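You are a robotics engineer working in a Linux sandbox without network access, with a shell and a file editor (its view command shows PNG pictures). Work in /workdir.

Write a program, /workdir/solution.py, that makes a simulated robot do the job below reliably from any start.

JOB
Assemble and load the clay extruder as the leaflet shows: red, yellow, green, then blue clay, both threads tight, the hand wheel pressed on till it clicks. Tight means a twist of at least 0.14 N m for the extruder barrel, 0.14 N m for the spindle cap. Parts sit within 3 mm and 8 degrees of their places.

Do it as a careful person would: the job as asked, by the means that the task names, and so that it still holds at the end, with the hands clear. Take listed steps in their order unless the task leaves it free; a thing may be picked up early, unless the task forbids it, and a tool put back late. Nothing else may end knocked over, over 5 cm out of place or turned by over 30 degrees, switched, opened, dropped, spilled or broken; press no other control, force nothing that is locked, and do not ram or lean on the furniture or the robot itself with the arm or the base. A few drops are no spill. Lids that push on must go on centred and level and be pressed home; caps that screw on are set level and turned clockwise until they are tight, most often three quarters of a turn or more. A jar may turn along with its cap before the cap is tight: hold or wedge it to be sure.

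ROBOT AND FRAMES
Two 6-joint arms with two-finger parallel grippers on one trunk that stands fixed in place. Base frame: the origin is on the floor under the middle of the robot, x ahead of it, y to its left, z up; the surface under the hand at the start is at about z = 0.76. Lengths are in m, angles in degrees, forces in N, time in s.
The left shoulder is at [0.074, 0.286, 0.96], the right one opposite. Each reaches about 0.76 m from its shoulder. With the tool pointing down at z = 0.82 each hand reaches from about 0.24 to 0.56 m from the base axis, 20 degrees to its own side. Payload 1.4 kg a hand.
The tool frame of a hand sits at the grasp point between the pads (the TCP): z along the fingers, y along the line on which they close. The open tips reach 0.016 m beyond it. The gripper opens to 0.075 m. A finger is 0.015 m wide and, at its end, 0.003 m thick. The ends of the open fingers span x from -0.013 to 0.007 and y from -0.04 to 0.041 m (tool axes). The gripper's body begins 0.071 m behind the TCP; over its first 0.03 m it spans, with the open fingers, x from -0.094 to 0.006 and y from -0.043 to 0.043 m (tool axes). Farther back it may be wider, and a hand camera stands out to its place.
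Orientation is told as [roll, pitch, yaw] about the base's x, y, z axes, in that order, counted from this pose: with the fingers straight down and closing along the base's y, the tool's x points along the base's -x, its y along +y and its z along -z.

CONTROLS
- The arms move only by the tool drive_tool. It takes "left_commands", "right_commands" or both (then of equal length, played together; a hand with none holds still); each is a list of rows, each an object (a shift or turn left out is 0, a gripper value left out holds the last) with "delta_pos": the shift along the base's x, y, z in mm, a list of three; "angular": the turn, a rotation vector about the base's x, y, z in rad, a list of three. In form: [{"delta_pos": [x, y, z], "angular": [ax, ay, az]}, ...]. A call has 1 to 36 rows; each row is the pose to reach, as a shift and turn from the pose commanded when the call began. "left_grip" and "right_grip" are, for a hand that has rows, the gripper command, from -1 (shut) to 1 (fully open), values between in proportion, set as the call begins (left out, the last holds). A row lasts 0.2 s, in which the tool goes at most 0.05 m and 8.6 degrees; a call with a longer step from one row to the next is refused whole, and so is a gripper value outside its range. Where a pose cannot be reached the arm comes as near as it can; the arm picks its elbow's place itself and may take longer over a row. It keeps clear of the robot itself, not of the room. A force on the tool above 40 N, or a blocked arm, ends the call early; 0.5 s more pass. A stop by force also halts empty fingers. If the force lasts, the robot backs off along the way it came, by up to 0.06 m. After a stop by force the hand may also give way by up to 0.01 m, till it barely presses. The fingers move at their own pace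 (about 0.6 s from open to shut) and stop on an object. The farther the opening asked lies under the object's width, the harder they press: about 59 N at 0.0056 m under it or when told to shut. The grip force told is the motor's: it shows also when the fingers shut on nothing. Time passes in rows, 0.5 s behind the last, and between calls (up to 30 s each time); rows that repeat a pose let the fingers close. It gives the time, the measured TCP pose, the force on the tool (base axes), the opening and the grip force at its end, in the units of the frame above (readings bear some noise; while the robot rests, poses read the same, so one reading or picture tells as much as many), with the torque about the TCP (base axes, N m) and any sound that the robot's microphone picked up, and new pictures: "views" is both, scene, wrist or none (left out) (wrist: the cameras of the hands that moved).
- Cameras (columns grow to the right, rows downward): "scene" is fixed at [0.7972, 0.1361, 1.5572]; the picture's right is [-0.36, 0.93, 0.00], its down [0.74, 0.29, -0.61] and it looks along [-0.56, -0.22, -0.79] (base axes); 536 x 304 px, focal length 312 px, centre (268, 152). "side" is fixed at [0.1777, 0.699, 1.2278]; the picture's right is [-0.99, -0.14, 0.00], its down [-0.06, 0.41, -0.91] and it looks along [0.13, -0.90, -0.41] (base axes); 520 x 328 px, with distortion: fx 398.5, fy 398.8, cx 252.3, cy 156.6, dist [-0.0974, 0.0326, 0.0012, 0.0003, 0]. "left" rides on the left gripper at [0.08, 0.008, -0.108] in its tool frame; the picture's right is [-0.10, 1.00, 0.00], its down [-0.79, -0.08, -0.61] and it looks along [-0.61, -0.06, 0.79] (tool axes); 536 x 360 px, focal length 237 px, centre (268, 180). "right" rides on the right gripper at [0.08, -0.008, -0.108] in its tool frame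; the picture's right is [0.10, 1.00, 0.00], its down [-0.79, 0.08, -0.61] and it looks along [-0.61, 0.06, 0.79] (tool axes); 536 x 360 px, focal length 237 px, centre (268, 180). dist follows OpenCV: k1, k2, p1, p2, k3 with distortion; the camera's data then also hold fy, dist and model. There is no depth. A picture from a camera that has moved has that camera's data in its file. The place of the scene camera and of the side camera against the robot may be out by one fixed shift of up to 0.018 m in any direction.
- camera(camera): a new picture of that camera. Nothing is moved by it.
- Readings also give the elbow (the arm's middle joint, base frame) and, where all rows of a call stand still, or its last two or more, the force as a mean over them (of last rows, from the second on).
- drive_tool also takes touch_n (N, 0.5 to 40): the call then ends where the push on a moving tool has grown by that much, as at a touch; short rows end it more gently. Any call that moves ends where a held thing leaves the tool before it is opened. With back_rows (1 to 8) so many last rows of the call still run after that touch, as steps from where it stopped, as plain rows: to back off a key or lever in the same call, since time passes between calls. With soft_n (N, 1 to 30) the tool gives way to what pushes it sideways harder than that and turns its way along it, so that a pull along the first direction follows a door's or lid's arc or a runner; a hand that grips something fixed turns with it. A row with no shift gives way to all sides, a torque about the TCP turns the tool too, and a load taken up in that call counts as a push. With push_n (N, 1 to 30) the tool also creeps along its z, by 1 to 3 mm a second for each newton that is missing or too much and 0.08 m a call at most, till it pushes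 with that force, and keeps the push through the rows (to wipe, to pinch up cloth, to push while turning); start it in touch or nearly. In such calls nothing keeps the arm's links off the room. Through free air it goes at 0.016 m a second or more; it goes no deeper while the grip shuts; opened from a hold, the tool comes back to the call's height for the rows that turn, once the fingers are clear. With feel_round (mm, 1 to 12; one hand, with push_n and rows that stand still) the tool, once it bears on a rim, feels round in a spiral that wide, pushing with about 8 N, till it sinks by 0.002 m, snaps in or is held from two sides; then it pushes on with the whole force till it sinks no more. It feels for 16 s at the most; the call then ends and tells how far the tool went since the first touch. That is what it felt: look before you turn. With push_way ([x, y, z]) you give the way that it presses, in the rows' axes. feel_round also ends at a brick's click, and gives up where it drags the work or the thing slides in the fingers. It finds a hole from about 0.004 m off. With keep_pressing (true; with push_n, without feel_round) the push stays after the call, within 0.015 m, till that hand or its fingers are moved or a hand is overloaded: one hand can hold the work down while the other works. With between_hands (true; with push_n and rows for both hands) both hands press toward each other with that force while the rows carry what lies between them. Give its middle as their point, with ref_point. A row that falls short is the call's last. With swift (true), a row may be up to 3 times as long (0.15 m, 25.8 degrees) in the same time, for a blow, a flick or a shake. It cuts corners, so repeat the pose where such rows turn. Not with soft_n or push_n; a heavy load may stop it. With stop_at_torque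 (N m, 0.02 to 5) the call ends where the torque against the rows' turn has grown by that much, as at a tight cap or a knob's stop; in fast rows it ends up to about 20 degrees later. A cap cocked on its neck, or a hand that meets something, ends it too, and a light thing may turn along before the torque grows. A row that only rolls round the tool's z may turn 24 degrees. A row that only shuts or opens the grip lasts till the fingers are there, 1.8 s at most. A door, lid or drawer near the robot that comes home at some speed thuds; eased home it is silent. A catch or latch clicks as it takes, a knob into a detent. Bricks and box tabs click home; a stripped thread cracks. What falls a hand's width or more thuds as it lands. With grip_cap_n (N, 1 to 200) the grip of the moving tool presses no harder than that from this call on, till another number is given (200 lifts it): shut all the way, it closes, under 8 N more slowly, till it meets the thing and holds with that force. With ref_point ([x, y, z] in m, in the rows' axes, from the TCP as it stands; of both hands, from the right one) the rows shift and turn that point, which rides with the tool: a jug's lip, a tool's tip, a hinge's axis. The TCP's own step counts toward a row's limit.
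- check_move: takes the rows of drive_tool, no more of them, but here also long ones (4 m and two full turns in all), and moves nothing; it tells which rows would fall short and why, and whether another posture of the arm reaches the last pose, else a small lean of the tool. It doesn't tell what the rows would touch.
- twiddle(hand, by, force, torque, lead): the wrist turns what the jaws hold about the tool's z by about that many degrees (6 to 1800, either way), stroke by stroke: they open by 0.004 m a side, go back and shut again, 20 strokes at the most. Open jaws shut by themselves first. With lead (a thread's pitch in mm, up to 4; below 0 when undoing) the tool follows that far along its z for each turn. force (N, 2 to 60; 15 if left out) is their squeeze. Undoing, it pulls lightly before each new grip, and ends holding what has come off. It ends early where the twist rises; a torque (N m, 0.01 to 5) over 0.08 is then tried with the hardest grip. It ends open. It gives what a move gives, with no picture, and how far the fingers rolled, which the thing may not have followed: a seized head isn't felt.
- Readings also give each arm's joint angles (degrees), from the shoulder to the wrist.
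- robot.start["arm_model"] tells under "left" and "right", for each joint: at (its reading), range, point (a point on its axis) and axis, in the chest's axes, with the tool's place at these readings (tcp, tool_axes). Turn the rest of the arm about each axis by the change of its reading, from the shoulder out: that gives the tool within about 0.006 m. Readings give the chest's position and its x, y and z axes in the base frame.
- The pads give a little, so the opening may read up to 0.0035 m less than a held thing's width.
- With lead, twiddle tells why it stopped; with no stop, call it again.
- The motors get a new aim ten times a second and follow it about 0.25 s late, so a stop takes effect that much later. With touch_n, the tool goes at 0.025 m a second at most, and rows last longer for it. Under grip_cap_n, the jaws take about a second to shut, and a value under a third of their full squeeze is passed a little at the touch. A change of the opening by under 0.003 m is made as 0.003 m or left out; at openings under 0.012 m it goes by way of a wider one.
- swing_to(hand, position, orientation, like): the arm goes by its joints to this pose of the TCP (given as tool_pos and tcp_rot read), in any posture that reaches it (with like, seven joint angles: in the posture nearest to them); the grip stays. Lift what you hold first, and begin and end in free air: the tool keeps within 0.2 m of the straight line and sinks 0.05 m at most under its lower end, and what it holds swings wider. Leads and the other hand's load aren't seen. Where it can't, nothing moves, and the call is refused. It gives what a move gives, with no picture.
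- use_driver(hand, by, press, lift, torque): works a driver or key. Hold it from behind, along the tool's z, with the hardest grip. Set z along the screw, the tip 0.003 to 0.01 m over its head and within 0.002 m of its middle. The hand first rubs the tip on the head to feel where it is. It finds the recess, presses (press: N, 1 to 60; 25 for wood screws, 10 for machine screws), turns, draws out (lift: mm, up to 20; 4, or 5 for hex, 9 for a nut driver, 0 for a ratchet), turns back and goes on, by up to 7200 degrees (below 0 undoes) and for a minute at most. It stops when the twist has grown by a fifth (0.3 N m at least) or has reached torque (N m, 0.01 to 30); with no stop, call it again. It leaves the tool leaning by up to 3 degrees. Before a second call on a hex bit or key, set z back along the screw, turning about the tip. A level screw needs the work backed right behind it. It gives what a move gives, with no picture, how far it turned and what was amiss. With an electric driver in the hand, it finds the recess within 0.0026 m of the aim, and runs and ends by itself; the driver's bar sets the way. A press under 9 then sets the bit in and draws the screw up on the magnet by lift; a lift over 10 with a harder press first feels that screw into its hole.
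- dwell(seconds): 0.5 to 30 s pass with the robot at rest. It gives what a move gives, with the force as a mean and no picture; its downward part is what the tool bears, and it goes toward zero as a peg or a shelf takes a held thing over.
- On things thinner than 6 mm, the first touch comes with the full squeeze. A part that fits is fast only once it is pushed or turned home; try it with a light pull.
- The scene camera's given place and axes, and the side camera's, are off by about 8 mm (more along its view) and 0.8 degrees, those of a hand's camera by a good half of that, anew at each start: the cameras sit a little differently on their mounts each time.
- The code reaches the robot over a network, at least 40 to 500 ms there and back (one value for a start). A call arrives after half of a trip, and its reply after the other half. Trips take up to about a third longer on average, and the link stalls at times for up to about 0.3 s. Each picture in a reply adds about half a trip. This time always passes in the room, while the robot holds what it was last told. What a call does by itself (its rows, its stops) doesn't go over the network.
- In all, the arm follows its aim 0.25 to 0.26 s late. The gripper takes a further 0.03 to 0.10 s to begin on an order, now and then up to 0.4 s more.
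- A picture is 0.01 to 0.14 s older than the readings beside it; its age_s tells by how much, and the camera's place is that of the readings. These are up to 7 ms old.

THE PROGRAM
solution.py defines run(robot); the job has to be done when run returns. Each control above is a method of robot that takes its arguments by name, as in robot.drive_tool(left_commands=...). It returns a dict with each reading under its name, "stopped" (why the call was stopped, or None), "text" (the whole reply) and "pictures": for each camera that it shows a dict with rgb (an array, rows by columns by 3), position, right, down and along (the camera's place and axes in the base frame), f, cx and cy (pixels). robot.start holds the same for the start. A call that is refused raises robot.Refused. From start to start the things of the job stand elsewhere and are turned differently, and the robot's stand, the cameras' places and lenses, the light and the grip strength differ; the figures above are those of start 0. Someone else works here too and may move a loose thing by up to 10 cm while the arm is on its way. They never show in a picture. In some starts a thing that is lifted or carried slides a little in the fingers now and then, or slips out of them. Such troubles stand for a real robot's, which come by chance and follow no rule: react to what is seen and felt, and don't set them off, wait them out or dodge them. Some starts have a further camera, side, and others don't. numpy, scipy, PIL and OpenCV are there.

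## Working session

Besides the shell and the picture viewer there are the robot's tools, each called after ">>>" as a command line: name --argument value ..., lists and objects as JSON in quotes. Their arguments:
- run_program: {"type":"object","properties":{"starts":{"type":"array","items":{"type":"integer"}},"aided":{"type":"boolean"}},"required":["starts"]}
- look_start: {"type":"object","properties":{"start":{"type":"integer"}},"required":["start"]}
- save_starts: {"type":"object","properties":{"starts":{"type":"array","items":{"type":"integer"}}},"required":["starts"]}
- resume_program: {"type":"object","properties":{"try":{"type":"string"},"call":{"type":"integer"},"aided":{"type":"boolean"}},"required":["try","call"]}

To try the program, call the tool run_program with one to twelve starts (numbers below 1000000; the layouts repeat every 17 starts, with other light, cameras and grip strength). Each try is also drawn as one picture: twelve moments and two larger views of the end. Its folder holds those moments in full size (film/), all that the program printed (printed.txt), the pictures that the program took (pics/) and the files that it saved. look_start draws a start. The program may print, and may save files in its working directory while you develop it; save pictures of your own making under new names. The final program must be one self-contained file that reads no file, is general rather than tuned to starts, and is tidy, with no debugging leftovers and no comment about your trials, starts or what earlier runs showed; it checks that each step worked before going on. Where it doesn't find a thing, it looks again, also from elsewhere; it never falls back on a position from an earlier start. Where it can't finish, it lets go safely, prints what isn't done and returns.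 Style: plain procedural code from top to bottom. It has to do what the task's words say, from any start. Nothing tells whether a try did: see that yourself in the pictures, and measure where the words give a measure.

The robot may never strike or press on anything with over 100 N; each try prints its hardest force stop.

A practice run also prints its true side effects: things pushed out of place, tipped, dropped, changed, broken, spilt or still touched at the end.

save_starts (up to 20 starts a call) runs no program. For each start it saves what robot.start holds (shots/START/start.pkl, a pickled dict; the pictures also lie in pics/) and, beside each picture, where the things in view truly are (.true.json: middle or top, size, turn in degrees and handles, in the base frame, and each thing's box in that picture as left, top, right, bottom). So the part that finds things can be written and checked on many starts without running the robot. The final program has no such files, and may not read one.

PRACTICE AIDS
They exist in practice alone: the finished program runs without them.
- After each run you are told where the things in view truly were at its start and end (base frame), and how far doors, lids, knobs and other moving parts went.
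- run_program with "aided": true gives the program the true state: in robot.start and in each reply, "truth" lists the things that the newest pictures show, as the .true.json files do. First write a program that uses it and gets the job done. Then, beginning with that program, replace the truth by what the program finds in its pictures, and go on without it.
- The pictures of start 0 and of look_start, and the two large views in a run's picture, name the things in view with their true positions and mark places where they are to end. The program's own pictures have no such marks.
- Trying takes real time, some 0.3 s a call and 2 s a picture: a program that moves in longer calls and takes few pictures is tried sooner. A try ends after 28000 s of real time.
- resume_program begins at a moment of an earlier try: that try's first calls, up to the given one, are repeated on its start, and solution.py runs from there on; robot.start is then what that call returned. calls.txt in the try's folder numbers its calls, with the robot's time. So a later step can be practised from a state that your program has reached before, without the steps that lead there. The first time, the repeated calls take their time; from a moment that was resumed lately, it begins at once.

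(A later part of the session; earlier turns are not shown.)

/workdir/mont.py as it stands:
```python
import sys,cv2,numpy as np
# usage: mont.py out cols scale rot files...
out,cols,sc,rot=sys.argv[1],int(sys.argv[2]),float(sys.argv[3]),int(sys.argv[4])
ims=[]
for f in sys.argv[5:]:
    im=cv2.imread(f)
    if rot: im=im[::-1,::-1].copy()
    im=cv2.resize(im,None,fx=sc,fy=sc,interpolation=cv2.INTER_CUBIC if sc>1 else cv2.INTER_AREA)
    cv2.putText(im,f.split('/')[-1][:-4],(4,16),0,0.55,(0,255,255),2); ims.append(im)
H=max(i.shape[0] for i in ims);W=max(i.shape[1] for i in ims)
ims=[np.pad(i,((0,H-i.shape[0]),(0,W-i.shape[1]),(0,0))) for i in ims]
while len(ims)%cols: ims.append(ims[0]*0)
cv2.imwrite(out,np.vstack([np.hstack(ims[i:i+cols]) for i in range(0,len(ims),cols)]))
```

View /tmp/m1.png

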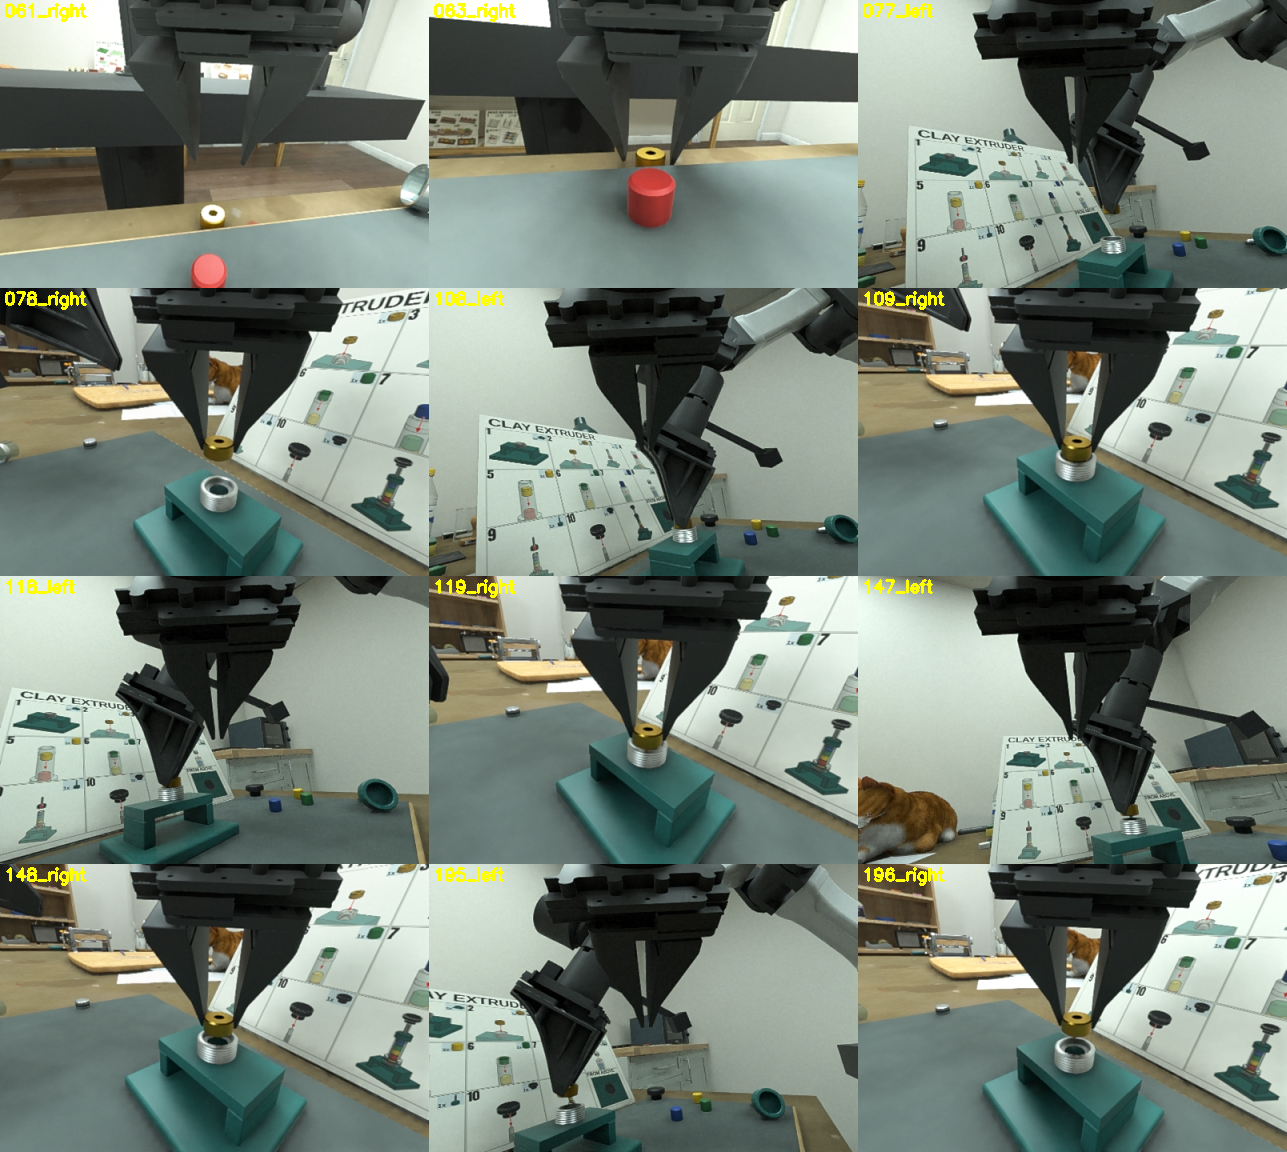

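```bash
cd /workdir && P=runs/048_start77/pics; python mont.py /tmp/m2.png 3 0.8 1 $P/222_right.png $P/228_left.png $P/230_left.png $P/256_left.png $P/269_left.png $P/271_left.png $P/279_right.png $P/280_left.png $P/291_left.png $P/301_left.png $P/314_left.png $P/333_left.png $P/340_right.png $P/341_left.png $P/375_left.png; cat src/f_hold.py
```

```text
# ---------------------------------------------------------------- choosing a grip

PLUG_PAD, DEEP_PAD = np.array([0.75, 0, 10]) * MM, np.array([-1, 0, 4]) * MM
TIP_CORNERS = np.array([(x, y, 15.3) for x in (-4.5, 6) for y in (-1, 1)]) * MM
FINGER_WAIST = np.array([(x, y, -13) for x in (-30, 6) for y in (-1, 1)]) * MM
FINGER_RIM = np.linspace(TIP_CORNERS, FINGER_WAIST, 12).reshape(-1, 3)

# The parts in the leaflet's order. In mm: the width in the fingers, the length to leave bare below the fingertips,
# the least height of the pads, the depth in the seat unforced and at home. Then the squeeze in N, the tilts at rest
# in degrees, and the least merit of a true find.
KINDS = [("die", DIE, (22, 4.2, 5.5, 5, 5.5), 25, (0, 90), 0.2),
         ("barrel", BARREL, (28, 58, 58, 7.3, 13.3), 40, (95,), 0.12),
         ("red", PELLET, (19, 7.5, 9, 8, 88.6), 6, (0, 90), 0.28),
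         ("yellow", PELLET, (19, 7.5, 9, 8, 70.6), 6, (0, 90), 0.28),
         ("green", PELLET, (19, 7.5, 9, 8, 52.6), 6, (0, 90), 0.28),
         ("blue", PELLET, (19, 7.5, 9, 8, 34.6), 6, (0, 90), 0.28),
         ("piston", PISTON, (20, 5.5, 7, 8, 16.6), 20, (0, 90), 0.115),
         ("cap", CAP, (40, -6, 9, 6, 12), 45, (107, 0), 0.14),
         ("wheel", WHEEL, (44, 8, 18, 8, 10), 55, (0, 59, 90), 0.15)]


def new_parts(job):
    job.parts = []
    for rank, (name, shape, lengths, squeeze, tilts, least_merit) in enumerate(KINDS):
        part = new_thing(job, name, shape, pose())
        part.width, part.bare, part.waist, part.entry, part.home = np.array(lengths) * MM
        part.squeeze, part.rest_tilts, part.least_merit = squeeze, np.array(tilts) * DEG, least_merit
        part.plug, part.screws = among(shape, (DIE, PELLET, PISTON)), name in ("barrel", "cap")
        part.rank, part.pad, part.turned, part.failed = rank, DEEP_PAD if part.screws else PLUG_PAD, 0.0, []
        job.parts.append(part)
        setattr(job, name, part)


def grip_in_part(part, rolls, leans, lift=0.0):
    """Tool poses in the part's frame whose fingertips leave its lower end bare."""
    rotations = tool_rotation(rolls, leans)
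    height = np.maximum(part.bare + ((TIP_CORNERS - part.pad) @ -rotations[..., 2, :, None]).max(-2), part.waist)
    return pose((height + lift - part.shape.half) * EZ - rotations @ part.pad, rotations)


def seat_of(job, part):
    """The pose of the mouth, boss or tip that the part's lower end goes onto, as far as it is known by now."""
    seat = world_pose(job.stand) @ pose(EZ * BOSS_TOP)
    for below in (job.barrel, job.cap):
        if part.rank <= below.rank:
            break
        middle = world_pose(below) if below.state == "fitted" else seat @ pose(EZ * (below.shape.half - below.home))
        seat = middle @ pose(EZ * below.shape.half)
    return seat


def postures_over(arm, part, grip, bottom, headings):
    """Joints that hold the part upright over this point at each heading, and how good each posture is."""
    turns = turn(np.multiply.outer(headings - bearing(grip[:3, 2] - grip[:3, 0]), EZ))
    q, room = joints_for(arm, pose(bottom + EZ * part.shape.half, turns) @ grip)
    return q, np.where(room > 3 * DEG, np.minimum(room / (20 * DEG), 1) - 0.25 * abs(q[:, 4]) - 0.1 * abs(q[:, 5]), -9)


def seat_merit(job, arm, part, grip):
    """The best heading at which this grip can bring the part to its seat, and how good that is (below 0: it cannot)."""
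    seat = seat_of(job, part)[:3, 3]
    headings = bearing(seat - arm.base) + np.arange(-50, 51, 10) * DEG
    q, merit = postures_over(arm, part, grip, seat + EZ * 0.025, headings)
    if part.screws:
        merit = np.minimum(merit, postures_over(arm, part, grip, seat, headings - 45 * DEG)[1] + 0.3)
    q = postures_over(arm, part, grip, seat - EZ * 0.01, headings)[0]
    fitted = [job.stand] + [other for other in job.parts if other.state == "fitted"]
    gap = clearance(job, arm, q, hand_balls(part.width + 0.02), fitted, [other_arm(job, arm), part])
    merit = np.where(gap > 0.008, merit - 20 * np.maximum(0.02 - gap, 0), -9)
    return headings[merit.argmax()], merit.max()


def seat_merits(job, part):
    """For each arm and each lean of the tool against the part's axis, how well it serves at the seat."""
    return {(arm.name, lean): seat_merit(job, arm, part, grip_in_part(part, 0.0, lean * DEG))[1] - abs(lean - 25) / 100
            for arm in job.arms for lean in range(0, 100, 5)}


def wide_enough(part):
    return min(part.width + 0.022, OPEN)


def tool_merits(job, arm, part, tools, opening):
    """How good each tool pose is for taking the part from the bench or leaving it there (-9: not at all)."""
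    merits = np.full(len(tools), -9.0)
    likely = np.flatnonzero((abs(tools[:, 2, 1]) < 0.3) & (tools[:, 2, 2] < -0.5) & (tools[:, 2, 0] < 0.6))
    likely = likely[slack(ideal_joints(arm, tools[likely])) > -4 * DEG] if len(likely) else likely
    if len(likely):
        tools = tools[likely]
        q, room = joints_for(arm, tools)
        room = np.minimum(room, joints_for(arm, shifted(tools, EZ * 0.055))[1])
        gap = clearance(job, arm, q, hand_balls(opening), [job.board], [part, other_arm(job, arm)])
        as_read, radii = arm_balls(arm, q + arm.sag, hand_balls(opening), False)
        gap = np.minimum(gap, 0.5 * (distance_to(SHELF, as_read) - radii).min(1) - MM)
        tips = (FINGER_RIM + np.sign(FINGER_RIM) * EY * opening / 2) @ tools[:, :3, :3].transpose(0, 2, 1)
        over_floor = height_over_floor(job, tips + tools[:, None, :3, 3]).min(1)
        merit = (np.minimum(room / (20 * DEG), 1) + np.interp(gap, [0, 0.005, 0.02], [-1, 0.25, 1])
                 + np.interp(over_floor, [0, 1.5 * MM, 3 * MM], [-1.2, -0.25, 0])
                 + np.interp(abs(tools[:, 2, 1]), [0, 0.2, 0.3], [0, -0.6, -1.6]) - abs(q) @ [0.25, 0, 0, 0, 0.2, 0.1])
        merits[likely] = np.where((room > 2 * DEG) & (gap > 0) & (over_floor > 0), np.maximum(merit, -2), -9)
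    return merits


def possible_grips(job, part, lift, opening):
    """For each arm and lean, the best grip that it can take on the part where it lies."""
    grips = []
    rolls, leans = np.meshgrid(np.arange(0, 360, 5), np.arange(-175, 180, 5))
    in_part = grip_in_part(part, rolls.ravel() * DEG, leans.ravel() * DEG, lift)
    cost = 0.3 * (opening < wide_enough(part)) + 0.3 * (lift != 0)
    for flip in (np.eye(4), pose(rotation=np.diag([1.0, -1, -1])))[:1 + part.plug]:
        for arm in job.arms:
            tools = world_pose(part) @ flip @ in_part
            merits = tool_merits(job, arm, part, tools, opening) - cost
            for failed in part.failed:
                apart = tools - failed
                unlike = norm(apart[:, :3, :3].reshape(-1, 9)) / 0.7 + norm(apart[:, :3, 3]) / 0.04
                merits -= 1.3 * np.exp(-unlike ** 2)
            for best in np.arange(len(leans)) * rolls.shape[1] + merits.reshape(rolls.shape).argmax(1):
                if merits[best] > -6:
                    grips.append(Bag(arm=arm, flip=flip, lean=leans.flat[best], opening=opening, merit=merits[best],
                                     in_part=in_part[best]))
    return grips


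def rest_pose(shape, floor, yaw, tilt):
    """Poses of a shape that rests on these points of the floor, its axis tilted toward the heading yaw."""
    height = (np.vstack(shape.outlines)[:, :2] @ [np.sin(tilt), -np.cos(tilt)]).max()
    return pose(floor + height * EZ, turn(np.multiply.outer(yaw, EZ)) @ turn(tilt * EY))


def places_at_tilt(job, part, tilt):
    """Free places on the board for the part at this tilt, and how well it could go on from each to its seat."""
    spots = [(x, y, 0) for x in (-0.1, -0.06, -0.02, 0.02, 0.06) for y in np.arange(-0.24, 0.25, 0.04)]
    poses = rest_pose(part.shape, apply(job.board.pose, spots)[:, None], np.arange(0, 360, 15) * DEG, tilt)
    centres = poses[..., None, :3, 3] + part.shape.balls[:, 2:3] * poses[..., None, :3, 2]
    gaps = np.min([distance_to_thing(thing, centres) for thing in present(job, [part])], 0)
    room = (gaps - part.shape.balls[:, 3]).min(-1)
    merits, free = np.full(room.shape, -2.0), room > 0.015
    for (hand, lean), at_seat in part.seat_merits.items():
        if at_seat > -3 and lean % 10 == 0:
            tools = poses[free] @ grip_in_part(part, 0.0, lean * DEG)
            at_rest = tool_merits(job, job.arms[HANDS.index(hand)], part, tools, wide_enough(part))
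            merits[free] = np.maximum(merits[free], at_seat + at_rest)
    if tilt == 0:
        merits[:] = merits.max(1, keepdims=True)
    elif part.plug:
        merits = np.maximum(merits, np.roll(merits, 12, 1))
    merits = (merits + np.roll(merits, 1, 1) + np.roll(merits, -1, 1)) / 3 + 20 * np.minimum(room, 0.05)
    return poses[free], merits[free]


def resting_places(job, part):
    poses, merits = zip(*[places_at_tilt(job, part, tilt) for tilt in part.rest_tilts])
    return np.concatenate(poses), np.concatenate(merits)


def squared_up(grip):
    """The same grip on a round part, told with the fingers closing along the part's y and pointing to its +x."""
    angle = bearing(grip[:3, 1]) - np.pi / 2
    return pose(rotation=turn(-EZ * (angle + np.pi * (grip[:3, 2] @ heading(angle) < 0)))) @ grip


def best_rest(job, arm, part, grip, places):
    """The best of the resting places that this grip reaches, as (tool pose, merit)."""
    tools = places[0] @ squared_up(grip)
    distances = norm(tools[:, :3, 3] - place_of(part))
    merits = tool_merits(job, arm, part, tools, wide_enough(part)) + 1.5 * places[1] - 2 * distances
    return tools[merits.argmax()], merits.max()


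def choose_grip(job, part, to_seat):
    """A grip that takes the part straight to its seat if that is wanted and can be, else one that lays it down well."""
    part.seat_merits = seat_merits(job, part)
    grips = possible_grips(job, part, 0.0, wide_enough(part))
    if max([grip.merit for grip in grips], default=0) < 1:
        for lift in (0, -22, 22, 44) if part is job.barrel else (0, 1.5, 3):
            grips += possible_grips(job, part, lift * MM, part.width + 0.011)
    if not grips:
        raise Trouble("neither hand can get at the %s" % part.name)
    direct = part.seat_merits if to_seat else {}
    merits = [grip.merit + direct.get((grip.arm.name, grip.lean), -9) for grip in grips]
    if max(merits) < 0.3:
        places = resting_places(job, part)
        merits = [max(merit + 3.5, grip.merit + best_rest(job, grip.arm, part, grip.in_part, places)[1] - 3)
                  for grip, merit in zip(grips, merits)]
    return grips[int(np.argmax(merits))]


# ---------------------------------------------------------------- taking hold

def tool_for(part, grip):
    return world_pose(part) @ grip.flip @ grip.in_part


def nudge_onto(job, arm, miss, tolerance):
    """Pulse the fine joints until miss() gives a (point, shift, way) whose shift is small enough."""
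    for _ in range(7):
        point, shift, way = miss()
        if norm(shift[:2]) < tolerance:
            return True
        nudge(job, arm, point, level(shift), way)
    return False


def pick(job, part, grip):
    """Come down round the part, close on it and lift it."""
    arm = grip.arm

    def miss():
        pad = apply(tool_pose(arm), part.pad)
        return pad, apply(tool_for(part, grip), part.pad) - pad, EZ

    travel(job, arm, joints_for(arm, shifted(tool_for(part, grip), EZ * 0.055))[0], grip.opening)
    if misses(look(job, arm, [part]), part):
        raise Trouble("the %s is not where it was" % part.name)
    for attempt in range(6):
        slide(job, arm, tool_for(part, grip), 0.012)
        if attempt == 0:
            look(job, arm, [part])
        if norm(miss()[1][:2]) < 7 * MM:
            nudge_onto(job, arm, miss, 1.5 * MM)
        shift = miss()[1]
        if norm(shift[:2]) < 2.5 * MM and abs(shift[2]) < (0.35 * part.bare if part.plug else 4 * MM):
            break
        slide(job, arm, shifted(tool_for(part, grip), EZ * 0.025), 0.015)
    note("pick", part.name, attempt, shift / MM)
    if norm(shift) > 5 * MM:
        raise Trouble("the fingers would not come round the %s" % part.name)
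    close_on(job, arm, part, part.squeeze)
    take_in_hand(job, arm, part, grip.flip)
    slide(job, arm, shifted(tool_pose(arm), EZ * 0.06), 0.02)


def close_on(job, arm, part, squeeze):
    """Shut the fingers till they rest, and check that it is on the part."""
    for rows in (6, 3, 3, 3):
        force = set_grip(job, arm, 0, squeeze, rows)[arm.name + "_grasp_force"]
        if force > 0.5 * min(squeeze, 20) or arm.opening < 0.01:
            break
    note("closed", part.name, arm.opening / MM, job.reading[arm.name + "_grasp_force"], rows)
    if not -4.5 * MM < arm.opening - part.width < 2.5 * MM:
        raise Trouble("the fingers closed to %.0f mm, not on the %s" % (arm.opening / MM, part.name))


def take_in_hand(job, arm, part, flip):
    """The closing fingers centre the part between them and turn it parallel to them."""
    tool = tool_pose(arm)
    held = inverse(tool) @ world_pose(part) @ flip
    held = pose(held[:3, 3] * [1, 0, 1], turn(least_turn(held[:3, 2], held[:3, 2] * [1, 0, 1])) @ held[:3, :3])
    shift, tilt = np.array([1.5, 0.3, 1.5]) * MM, np.array([0.7, 3, 0.7]) * DEG
    put(job, part, "held", arm, tool @ held, shift, tilt, tool[:3, :3])
    arm.held = part


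def set_down(job, arm, part):
    """Lay the held part on a free place of the board from which it can be taken better."""
    tool, merit = best_rest(job, arm, part, inverse(part.pose), resting_places(job, part))
    if merit < -5:
        raise Trouble("there is no place to lay the %s down" % part.name)
    travel(job, arm, joints_for(arm, shifted(tool, EZ * 0.05))[0])
    slide(job, arm, shifted(tool, EZ * 0.008), 0.015)
    slide(job, arm, shifted(tool, EZ * -0.002), 0.005, free=False)
    let_go(job, arm)
    slide(job, arm, shifted(tool_pose(arm), EZ * 0.06), 0.02)


def let_go(job, arm):
    part, arm.held = arm.held, None
    put(job, part, "loose", job.board, world_pose(part), 4 * MM, 5 * DEG)
    set_grip(job, arm, wide_enough(part), rows=3)


def take_up(job, part, to_seat=True):
    """Find the part and lift it. A grip that fails is avoided the next time."""
    for arm in job.arms:
        if arm.held is not None:
            set_down(job, arm, arm.held)
    locate(job, part)
    grip = choose_grip(job, part, to_seat)
    note("grip", part.name, grip.arm.name, grip.lean, grip.merit, part.seat_merits.get((grip.arm.name, grip.lean), -9))
    part.failed.append(tool_for(part, grip))
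    pick(job, part, grip)
    part.failed = []


def fetch(job, part):
    """Get the part into a hand that can take it to its seat, laying it down on the way if need be."""
    for _ in range(4):
        if part.state != "held":
            take_up(job, part)
        if seat_merit(job, part.parent, part, inverse(part.pose))[1] > -3:
            return
        set_down(job, part.parent, part)
    raise Trouble("no grip on the %s reaches its seat" % part.name)


# ---------------------------------------------------------------- bringing a part to its seat

def lower_end(part):
    return apply(world_pose(part), -EZ * part.shape.half)


def landing(arm, part, height):
    """The joints and the part's pose if the shoulder alone lowered the part's end to this height."""
    q = arm.q
    for _ in range(3):
        end = apply(tool_pose(arm, q) @ part.pose, -EZ * part.shape.half)
        q = q + SHOULDER * (height - end[2]) / jacobian(arm, end, q)[2, 1]
    return q, tool_pose(arm, q) @ part.pose


def lower_to(job, arm, part, height, speed=0.006, **options):
    return follow(job, arm, joint_line(arm.q, landing(arm, part, height)[0]), speed, **options)


def let_down(job, arm, part):
    """Lower the held part onto whatever lies beneath it and let go."""
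    lower_to(job, arm, part, floor_under(job, lower_end(part)), free=False, may_stop=True, touch_n=8)
    let_go(job, arm)
    back_off(job, arm)


def measure_load(job, arm, part):
    """See with both hands' cameras how the part sits in the fingers, where it may have slid."""
    tool = tool_pose(arm)
    doubt(job, part, np.array([1.5, 0.4, 1.5]) * MM, np.array([0.3, 3, 0.3]) * DEG, tool[:3, :3], apply(tool, part.pad))
    views = [look(job, one, [part]) for one in (other_arm(job, arm), arm)]
    if not any(shows(view, part) for view in views):
        raise Trouble("the %s does not show in the fingers" % part.name)
    if not any(shows_stand(job, view) for view in views):
        raise Trouble("the stand is not where it was")


def align(job, arm, part, anew):
    """Bring the held part just over its seat, such that a dip of the shoulder sets it in."""
    def miss():
        seat = seat_of(job, part)[:3, 3]
        end = apply(landing(arm, part, seat[2])[1], -EZ * part.shape.half)
        return lower_end(part), seat - end, jacobian(arm, lower_end(part))[:3, 1]

    def approach():
        seat, grip = seat_of(job, part)[:3, 3], inverse(part.pose)
        facing_at_seat, merit = seat_merit(job, arm, part, grip)
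        if merit < -3:
            raise Trouble("the %s cannot reach its seat as it is held" % part.name)
        q = postures_over(arm, part, grip, seat, np.array([facing_at_seat]))[0][0]
        return q - SHOULDER * 0.035 / norm(level(seat - arm.base))

    if norm(lower_end(part) - seat_of(job, part)[:3, 3]) > 0.025:
        travel(job, arm, approach())
    watch_from_side(job, arm, seat_of(job, part)[:3, 3], anew)
    for attempt in range(12):
        measure_load(job, arm, part)
        seat = seat_of(job, part)[:3, 3]
        gap, off = lower_end(part)[2] - seat[2], norm(miss()[1])
        tilt = angle_between(landing(arm, part, seat[2])[1][:3, 2], EZ)
        note("align", part.name, gap / MM, miss()[1] / MM, tilt / DEG)
        if gap < 0.014 and off < (0.7 + 0.02 * attempt ** 2) * MM and tilt < 3 * DEG:
            return
        if gap < 0.004:
            lower_to(job, arm, part, seat[2] + 0.012, 0.012, free=False)
        if off > 7 * MM or tilt > 3 * DEG:
            goal = approach()
            follow(job, arm, joint_line(arm.q, goal + np.array([0, -3, 2, -3, 0, 0]) * DEG), 0.02)
            follow(job, arm, joint_line(arm.q, goal), 0.012)
        elif gap >= 0.014:
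            lower_to(job, arm, part, seat[2] + 0.009, 0.012)
        if norm(miss()[1]) < 7 * MM:
            nudge_onto(job, arm, miss, 0.42 * MM)
    raise Trouble("the %s would not line up with its seat" % part.name)
```

View /tmp/m2.png

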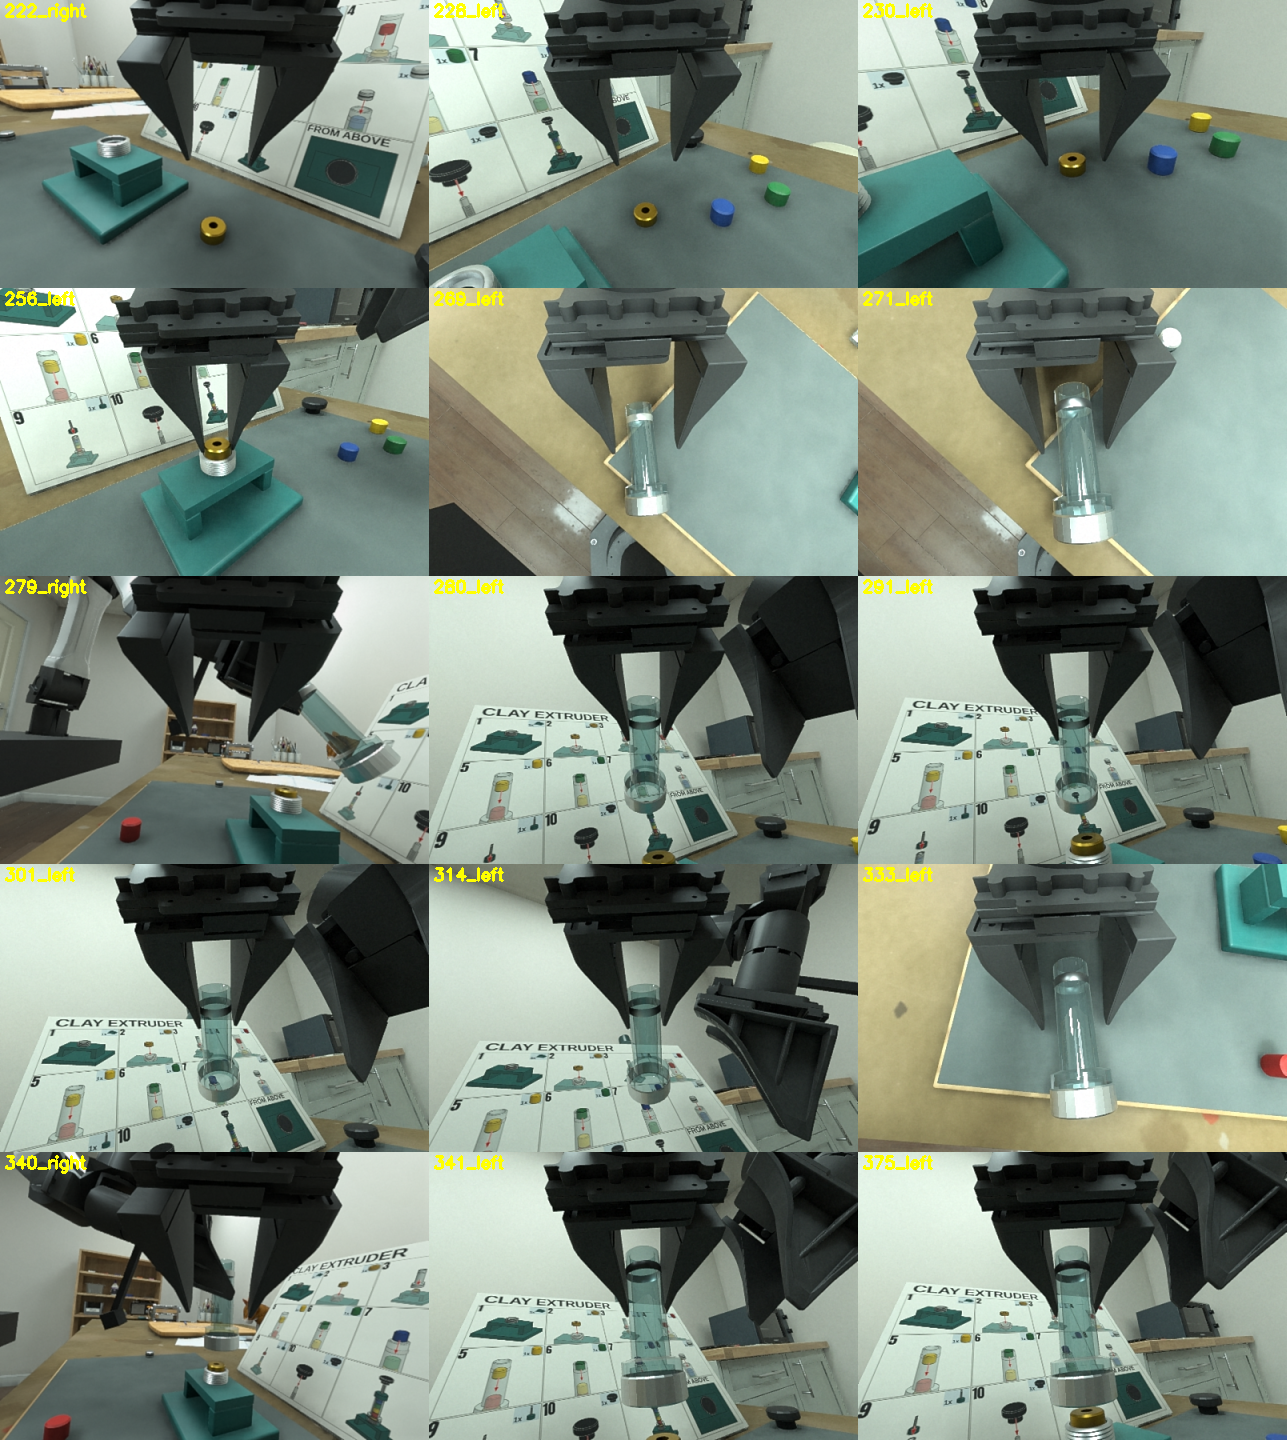

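>>> run_program --starts '[80,81,82,83,84]'

```text
start 80: the program ran to its end; ended at 941 s after 464 calls; force stops 0; side effects: none; picture: runs/049_start80/film.png
truly, at the start (base frame, m): brass die middle [0.214, -0.177, 0.77], turned 159.0 degrees; clay pellet middle [0.405, 0.098, 0.778], turned -102.0 degrees; clay pellet middle [0.251, -0.027, 0.778], turned 151.0 degrees; clay pellet middle [0.226, -0.272, 0.778], turned -136.0 degrees; clay pellet middle [0.277, -0.186, 0.778], turned 38.0 degrees; piston middle [0.395, 0.24, 0.776], turned -86.0 degrees; extruder barrel middle [0.328, 0.277, 0.782], turned 54.0 degrees; spindle cap middle [0.379, -0.335, 0.777], turned -159.0 degrees; hand wheel middle [0.401, -0.304, 0.782], turned 132.0 degrees; extruder board middle [0.37, -0.04, 0.764], turned -90.0 degrees; extruder stand middle [0.42, -0.04, 0.799], turned -90.0 degrees; extruder leaflet middle [0.658, -0.071, 0.893], turned -88.0 degrees
truly, at the end (base frame, m): brass die middle [0.42, -0.04, 0.829], turned 68.0 degrees; clay pellet middle [0.42, -0.04, 0.844], turned -100.0 degrees; clay pellet middle [0.421, -0.039, 0.862], turned -153.0 degrees; clay pellet middle [0.42, -0.039, 0.88], turned -54.0 degrees; clay pellet middle [0.419, -0.04, 0.898], turned 15.0 degrees; piston middle [0.419, -0.04, 0.914], turned -120.0 degrees; extruder barrel middle [0.42, -0.04, 0.869], turned 35.0 degrees; spindle cap middle [0.42, -0.04, 0.947], turned 56.0 degrees; hand wheel middle [0.42, -0.04, 0.985], turned 168.0 degrees; extruder board middle [0.37, -0.04, 0.764], turned -90.0 degrees; extruder stand middle [0.42, -0.04, 0.799], turned -90.0 degrees
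die is in place
barrel is in place
red is in place
yellow is in place
green is in place
blue is in place
piston is in place
cap is in place
wheel is in place

start 81: the program ran to its end; ended at 963 s after 463 calls; force stops 0; side effects: none; picture: runs/049_start81/film.png
truly, at the start (base frame, m): brass die middle [0.274, 0.091, 0.774], turned -26.0 degrees; clay pellet middle [0.316, -0.148, 0.778], turned 178.0 degrees; clay pellet middle [0.478, -0.271, 0.778], turned -5.0 degrees; clay pellet middle [0.366, -0.12, 0.778], turned 12.0 degrees; clay pellet middle [0.258, 0.033, 0.778], turned -174.0 degrees; piston middle [0.411, 0.258, 0.776], turned -39.0 degrees; extruder barrel middle [0.338, 0.276, 0.786], turned 166.0 degrees; spindle cap middle [0.25, -0.212, 0.783], turned 68.0 degrees; hand wheel middle [0.317, -0.274, 0.782], turned -128.0 degrees; extruder board middle [0.37, 0.01, 0.764], turned -90.0 degrees; extruder stand middle [0.42, 0.01, 0.799], turned -90.0 degrees; extruder leaflet middle [0.654, -0.038, 0.893], turned -93.0 degrees
truly, at the end (base frame, m): brass die middle [0.419, 0.01, 0.829], turned 5.0 degrees; clay pellet middle [0.42, 0.01, 0.844], turned 170.0 degrees; clay pellet middle [0.421, 0.01, 0.862], turned 33.0 degrees; clay pellet middle [0.42, 0.011, 0.88], turned 23.0 degrees; clay pellet middle [0.42, 0.01, 0.898], turned 140.0 degrees; piston middle [0.42, 0.01, 0.914], turned -69.0 degrees; extruder barrel middle [0.42, 0.01, 0.869], turned 126.0 degrees; spindle cap middle [0.42, 0.01, 0.947], turned -140.0 degrees; hand wheel middle [0.42, 0.01, 0.985], turned -136.0 degrees
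truly, parts that move: cat's head turns from -20 (shut) to 20 (open) degrees: -0 at the start, -0 to -0 on the way, -0 at the end
die is in place
barrel is in place
red is in place
yellow is in place
green is in place
blue is in place
piston is in place
cap is in place
wheel is in place

start 82: the program ran to its end; ended at 1128 s after 499 calls; force stops 0; side effects: none; picture: runs/049_start82/film.png
truly, at the start (base frame, m): brass die middle [0.426, -0.075, 0.774], turned -118.0 degrees; clay pellet middle [0.531, -0.147, 0.778], turned 48.0 degrees; clay pellet middle [0.344, -0.17, 0.778], turned 104.0 degrees; clay pellet middle [0.394, -0.183, 0.778], turned 97.0 degrees; clay pellet middle [0.435, -0.304, 0.778], turned -86.0 degrees; piston middle [0.455, 0.277, 0.77], turned 0.0 degrees; extruder barrel middle [0.36, 0.145, 0.788], turned 71.0 degrees; spindle cap middle [0.417, 0.044, 0.783], turned 80.0 degrees; hand wheel middle [0.516, -0.3, 0.782], turned -56.0 degrees; extruder board middle [0.47, -0.04, 0.764], turned -90.0 degrees; extruder stand middle [0.52, -0.04, 0.799], turned -90.0 degrees
truly, at the end (base frame, m): brass die middle [0.521, -0.039, 0.829], turned -118.0 degrees; clay pellet middle [0.522, -0.039, 0.844], turned 47.0 degrees; clay pellet middle [0.522, -0.038, 0.862], turned 108.0 degrees; clay pellet middle [0.522, -0.039, 0.88], turned 105.0 degrees; clay pellet middle [0.521, -0.039, 0.898], turned -56.0 degrees; piston middle [0.521, -0.038, 0.914], turned -138.0 degrees; extruder barrel middle [0.521, -0.039, 0.869], turned -150.0 degrees; spindle cap middle [0.521, -0.039, 0.947], turned 150.0 degrees; hand wheel middle [0.521, -0.039, 0.985], turned -25.0 degrees
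die is in place
barrel is in place
red is in place
yellow is in place
green is in place
blue is in place
piston is in place
cap is in place
wheel is in place

start 83: the program ran to its end; ended at 1121 s after 521 calls; force stops 0; side effects: none; picture: runs/049_start83/film.png
truly, at the start (base frame, m): brass die middle [0.545, -0.038, 0.774], turned -143.0 degrees; clay pellet middle [0.33, -0.133, 0.778], turned -66.0 degrees; clay pellet middle [0.413, -0.192, 0.778], turned -101.0 degrees; clay pellet middle [0.308, 0.106, 0.769], turned -25.0 degrees; clay pellet middle [0.41, 0.022, 0.778], turned -60.0 degrees; piston middle [0.31, 0.063, 0.77], turned -94.0 degrees; extruder barrel middle [0.348, 0.261, 0.786], turned -97.0 degrees; spindle cap middle [0.496, 0.169, 0.783], turned -100.0 degrees; hand wheel middle [0.459, -0.14, 0.782], turned 0.0 degrees; extruder board middle [0.47, 0.06, 0.764], turned -90.0 degrees; extruder stand middle [0.52, 0.06, 0.799], turned -90.0 degrees
truly, at the end (base frame, m): brass die middle [0.519, 0.06, 0.829], turned -171.0 degrees; clay pellet middle [0.52, 0.06, 0.844], turned -27.0 degrees; clay pellet middle [0.52, 0.06, 0.862], turned -84.0 degrees; clay pellet middle [0.519, 0.06, 0.88], turned -25.0 degrees; clay pellet middle [0.52, 0.061, 0.898], turned -48.0 degrees; piston middle [0.52, 0.06, 0.914], turned 98.0 degrees; extruder barrel middle [0.519, 0.06, 0.869], turned 136.0 degrees; spindle cap middle [0.519, 0.06, 0.947], turned 142.0 degrees; hand wheel middle [0.519, 0.06, 0.985], turned 22.0 degrees; extruder board middle [0.47, 0.06, 0.764], turned -90.0 degrees; extruder stand middle [0.519, 0.06, 0.799], turned -91.0 degrees
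die is in place
barrel is in place
red is in place
yellow is in place
green is in place
blue is in place
piston is in place
cap is in place
wheel is in place

start 84: the program ran to its end; ended at 1135 s after 542 calls; force stops 0; side effects: none; picture: runs/049_start84/film.png
truly, at the start (base frame, m): brass die middle [0.308, 0.225, 0.774], turned 114.0 degrees; clay pellet middle [0.284, -0.151, 0.778], turned -47.0 degrees; clay pellet middle [0.371, 0.063, 0.778], turned 45.0 degrees; clay pellet middle [0.239, -0.098, 0.778], turned 5.0 degrees; clay pellet middle [0.346, -0.286, 0.778], turned 71.0 degrees; piston middle [0.236, 0.171, 0.776], turned 115.0 degrees; extruder barrel middle [0.293, -0.03, 0.788], turned 76.0 degrees; spindle cap middle [0.428, -0.17, 0.783], turned 69.0 degrees; hand wheel middle [0.277, -0.315, 0.782], turned -177.0 degrees; extruder board middle [0.37, -0.04, 0.764], turned -90.0 degrees; extruder stand middle [0.42, -0.04, 0.799], turned -90.0 degrees; extruder leaflet middle [0.636, -0.036, 0.893], turned -91.0 degrees
truly, at the end (base frame, m): brass die middle [0.42, -0.04, 0.829], turned 128.0 degrees; clay pellet middle [0.421, -0.039, 0.844], turned -62.0 degrees; clay pellet middle [0.421, -0.039, 0.862], turned 83.0 degrees; clay pellet middle [0.42, -0.04, 0.88], turned -48.0 degrees; clay pellet middle [0.421, -0.04, 0.898], turned 92.0 degrees; piston middle [0.421, -0.04, 0.914], turned 167.0 degrees; extruder barrel middle [0.421, -0.04, 0.869], turned -75.0 degrees; spindle cap middle [0.421, -0.04, 0.947], turned -136.0 degrees; hand wheel middle [0.421, -0.04, 0.985], turned -75.0 degrees; extruder board middle [0.37, -0.04, 0.764], turned -90.0 degrees; extruder stand middle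 [0.421, -0.04, 0.799], turned -90.0 degrees
die is in place
barrel is in place
red is in place
yellow is in place
green is in place
blue is in place
piston is in place
cap is in place
wheel is in place
```

```bash
cd /workdir && cat > /tmp/last.py <<'E'
import glob,json,cv2,numpy as np
runs=sorted(glob.glob('runs/048_start*'))+sorted(glob.glob('runs/049_start*'))
ims=[]
for r in runs:
    fs=sorted(glob.glob(r+'/pics/*_left.png')+glob.glob(r+'/pics/*_right.png'))
    best=None
    for f in fs[-14:]:
        im=cv2.imread(f)[::-1,::-1]
        hsv=cv2.cvtColor(im,cv2.COLOR_BGR2HSV)
        red=((hsv[...,0]<8)|(hsv[...,0]>172))&(hsv[...,1]>70)&(hsv[...,2]>50)
        s=red[150:,150:390].sum()
        if best is None or s>best[0]: best=(s,f,im)
    im=np.ascontiguousarray(best[2][60:,130:410]);im=cv2.resize(im,None,fx=1.15,fy=1.15)
    cv2.putText(im,r.split('_')[-1],(4,18),0,0.6,(0,255,255),2);ims.append(im)
while len(ims)%4: ims.append(ims[0]*0)
cv2.imwrite('/tmp/m3.png',np.vstack([np.hstack(ims[i:i+4]) for i in range(0,len(ims),4)]))
E
python /tmp/last.py; cmp solution.py final_046.py && echo same; cmp solution.py runs/049_start84/solution.py && echo same_as_tested; grep -nE "open\(|np\.load|np\.save|imwrite|imread|pickle|truth|note\(|start [0-9]|trial|TODO|^class " solution.py; head -30 solution.py; for r in runs/046_* runs/048_* runs/049_*; do echo "$r: $(grep -c 'is in place' $r/printed.txt) | $(grep -v 'is in place' $r/printed.txt | cut -c1-110 | tr '\n' ';')"; done
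```

```text
same
same_as_tested
17:class Trouble(Exception):
"""Assemble and load the clay extruder with two soft arms and their hand cameras."""
from types import SimpleNamespace as Bag

import cv2
import numpy as np
from scipy.linalg import block_diag
from scipy.spatial import ConvexHull
from scipy.spatial.transform import Rotation

# ---------------------------------------------------------------- geometry

EX, EY, EZ = np.eye(3)
DEG = np.pi / 180
MM = 0.001


class Trouble(Exception):
    """A step did not work out."""


def norm(v):
    return np.linalg.norm(v, axis=-1)


def unit(v):
    return v / (np.linalg.norm(v, axis=-1, keepdims=True) + 1e-12)


def level(v):
    return v * np.array([1, 1, 0])
runs/046_start52: 9 | 
runs/046_start53: 9 | 
runs/046_start54: 9 | 
runs/046_start56: 9 | 
runs/046_start57: 9 | 
runs/046_start58: 9 | cap: the left arm was stopped: row 7 (row 7: the arm would meet the other arm; short by 0.016 m and 4.0 degree;the left arm goes on by its readings: it found no way there; nothing moved;
runs/048_start68: 9 | 
runs/048_start72: 9 | 
runs/048_start76: 9 | 
runs/048_start77: 9 | die: the die would not go into its seat;die: the die would not go into its seat;barrel: the barrel does not show in the fingers;barrel: the barrel does not show in the fingers;
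runs/048_start78: 9 | 
runs/048_start79: 9 | 
runs/049_start80: 9 | 
runs/049_start81: 9 | 
runs/049_start82: 9 | 
runs/049_start83: 9 | 
runs/049_start84: 9 | 
```

View /tmp/m3.png

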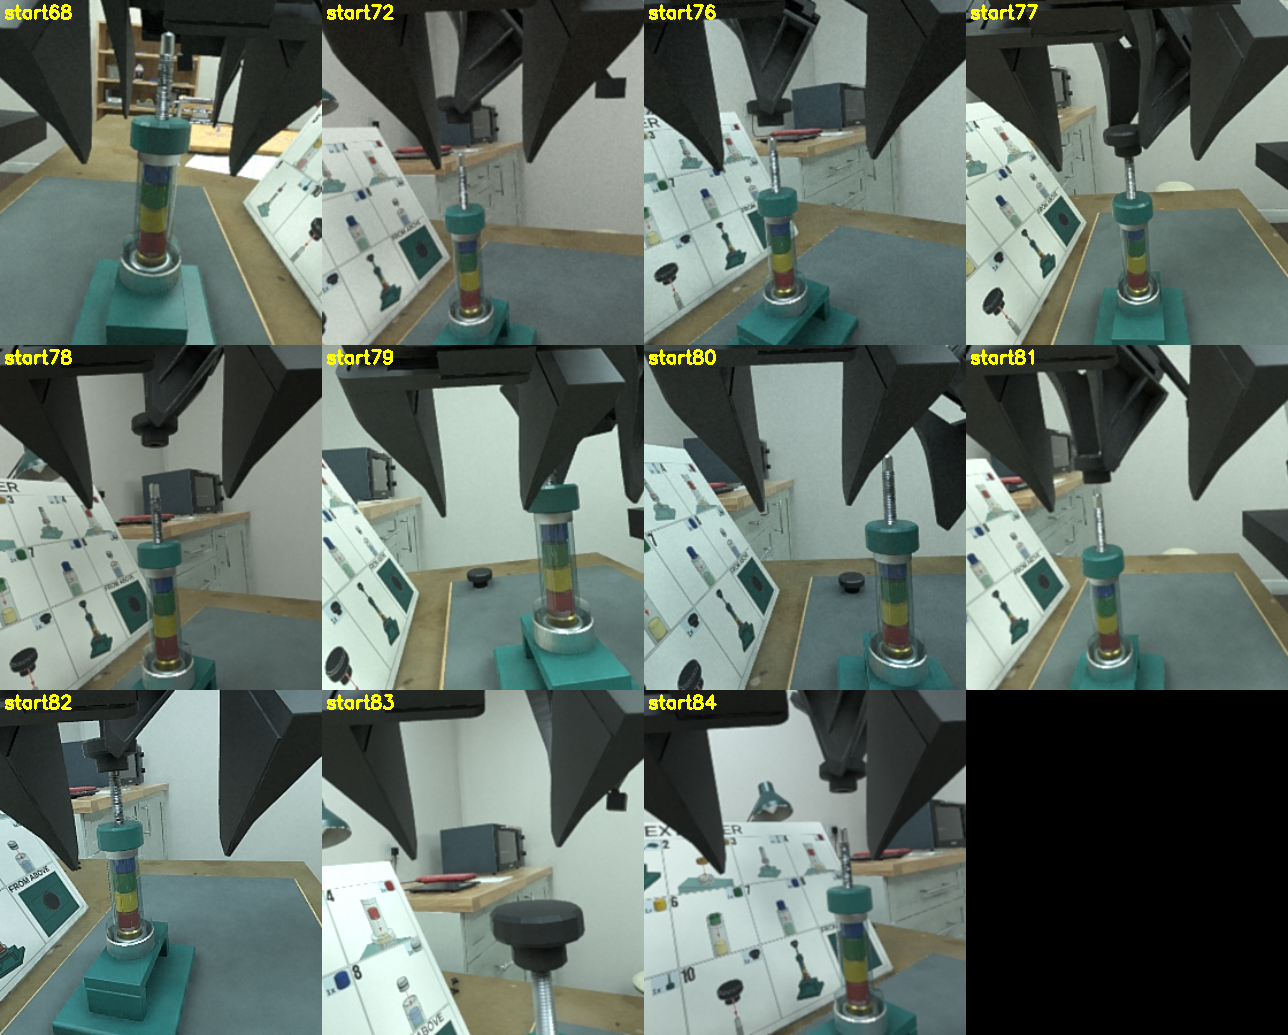

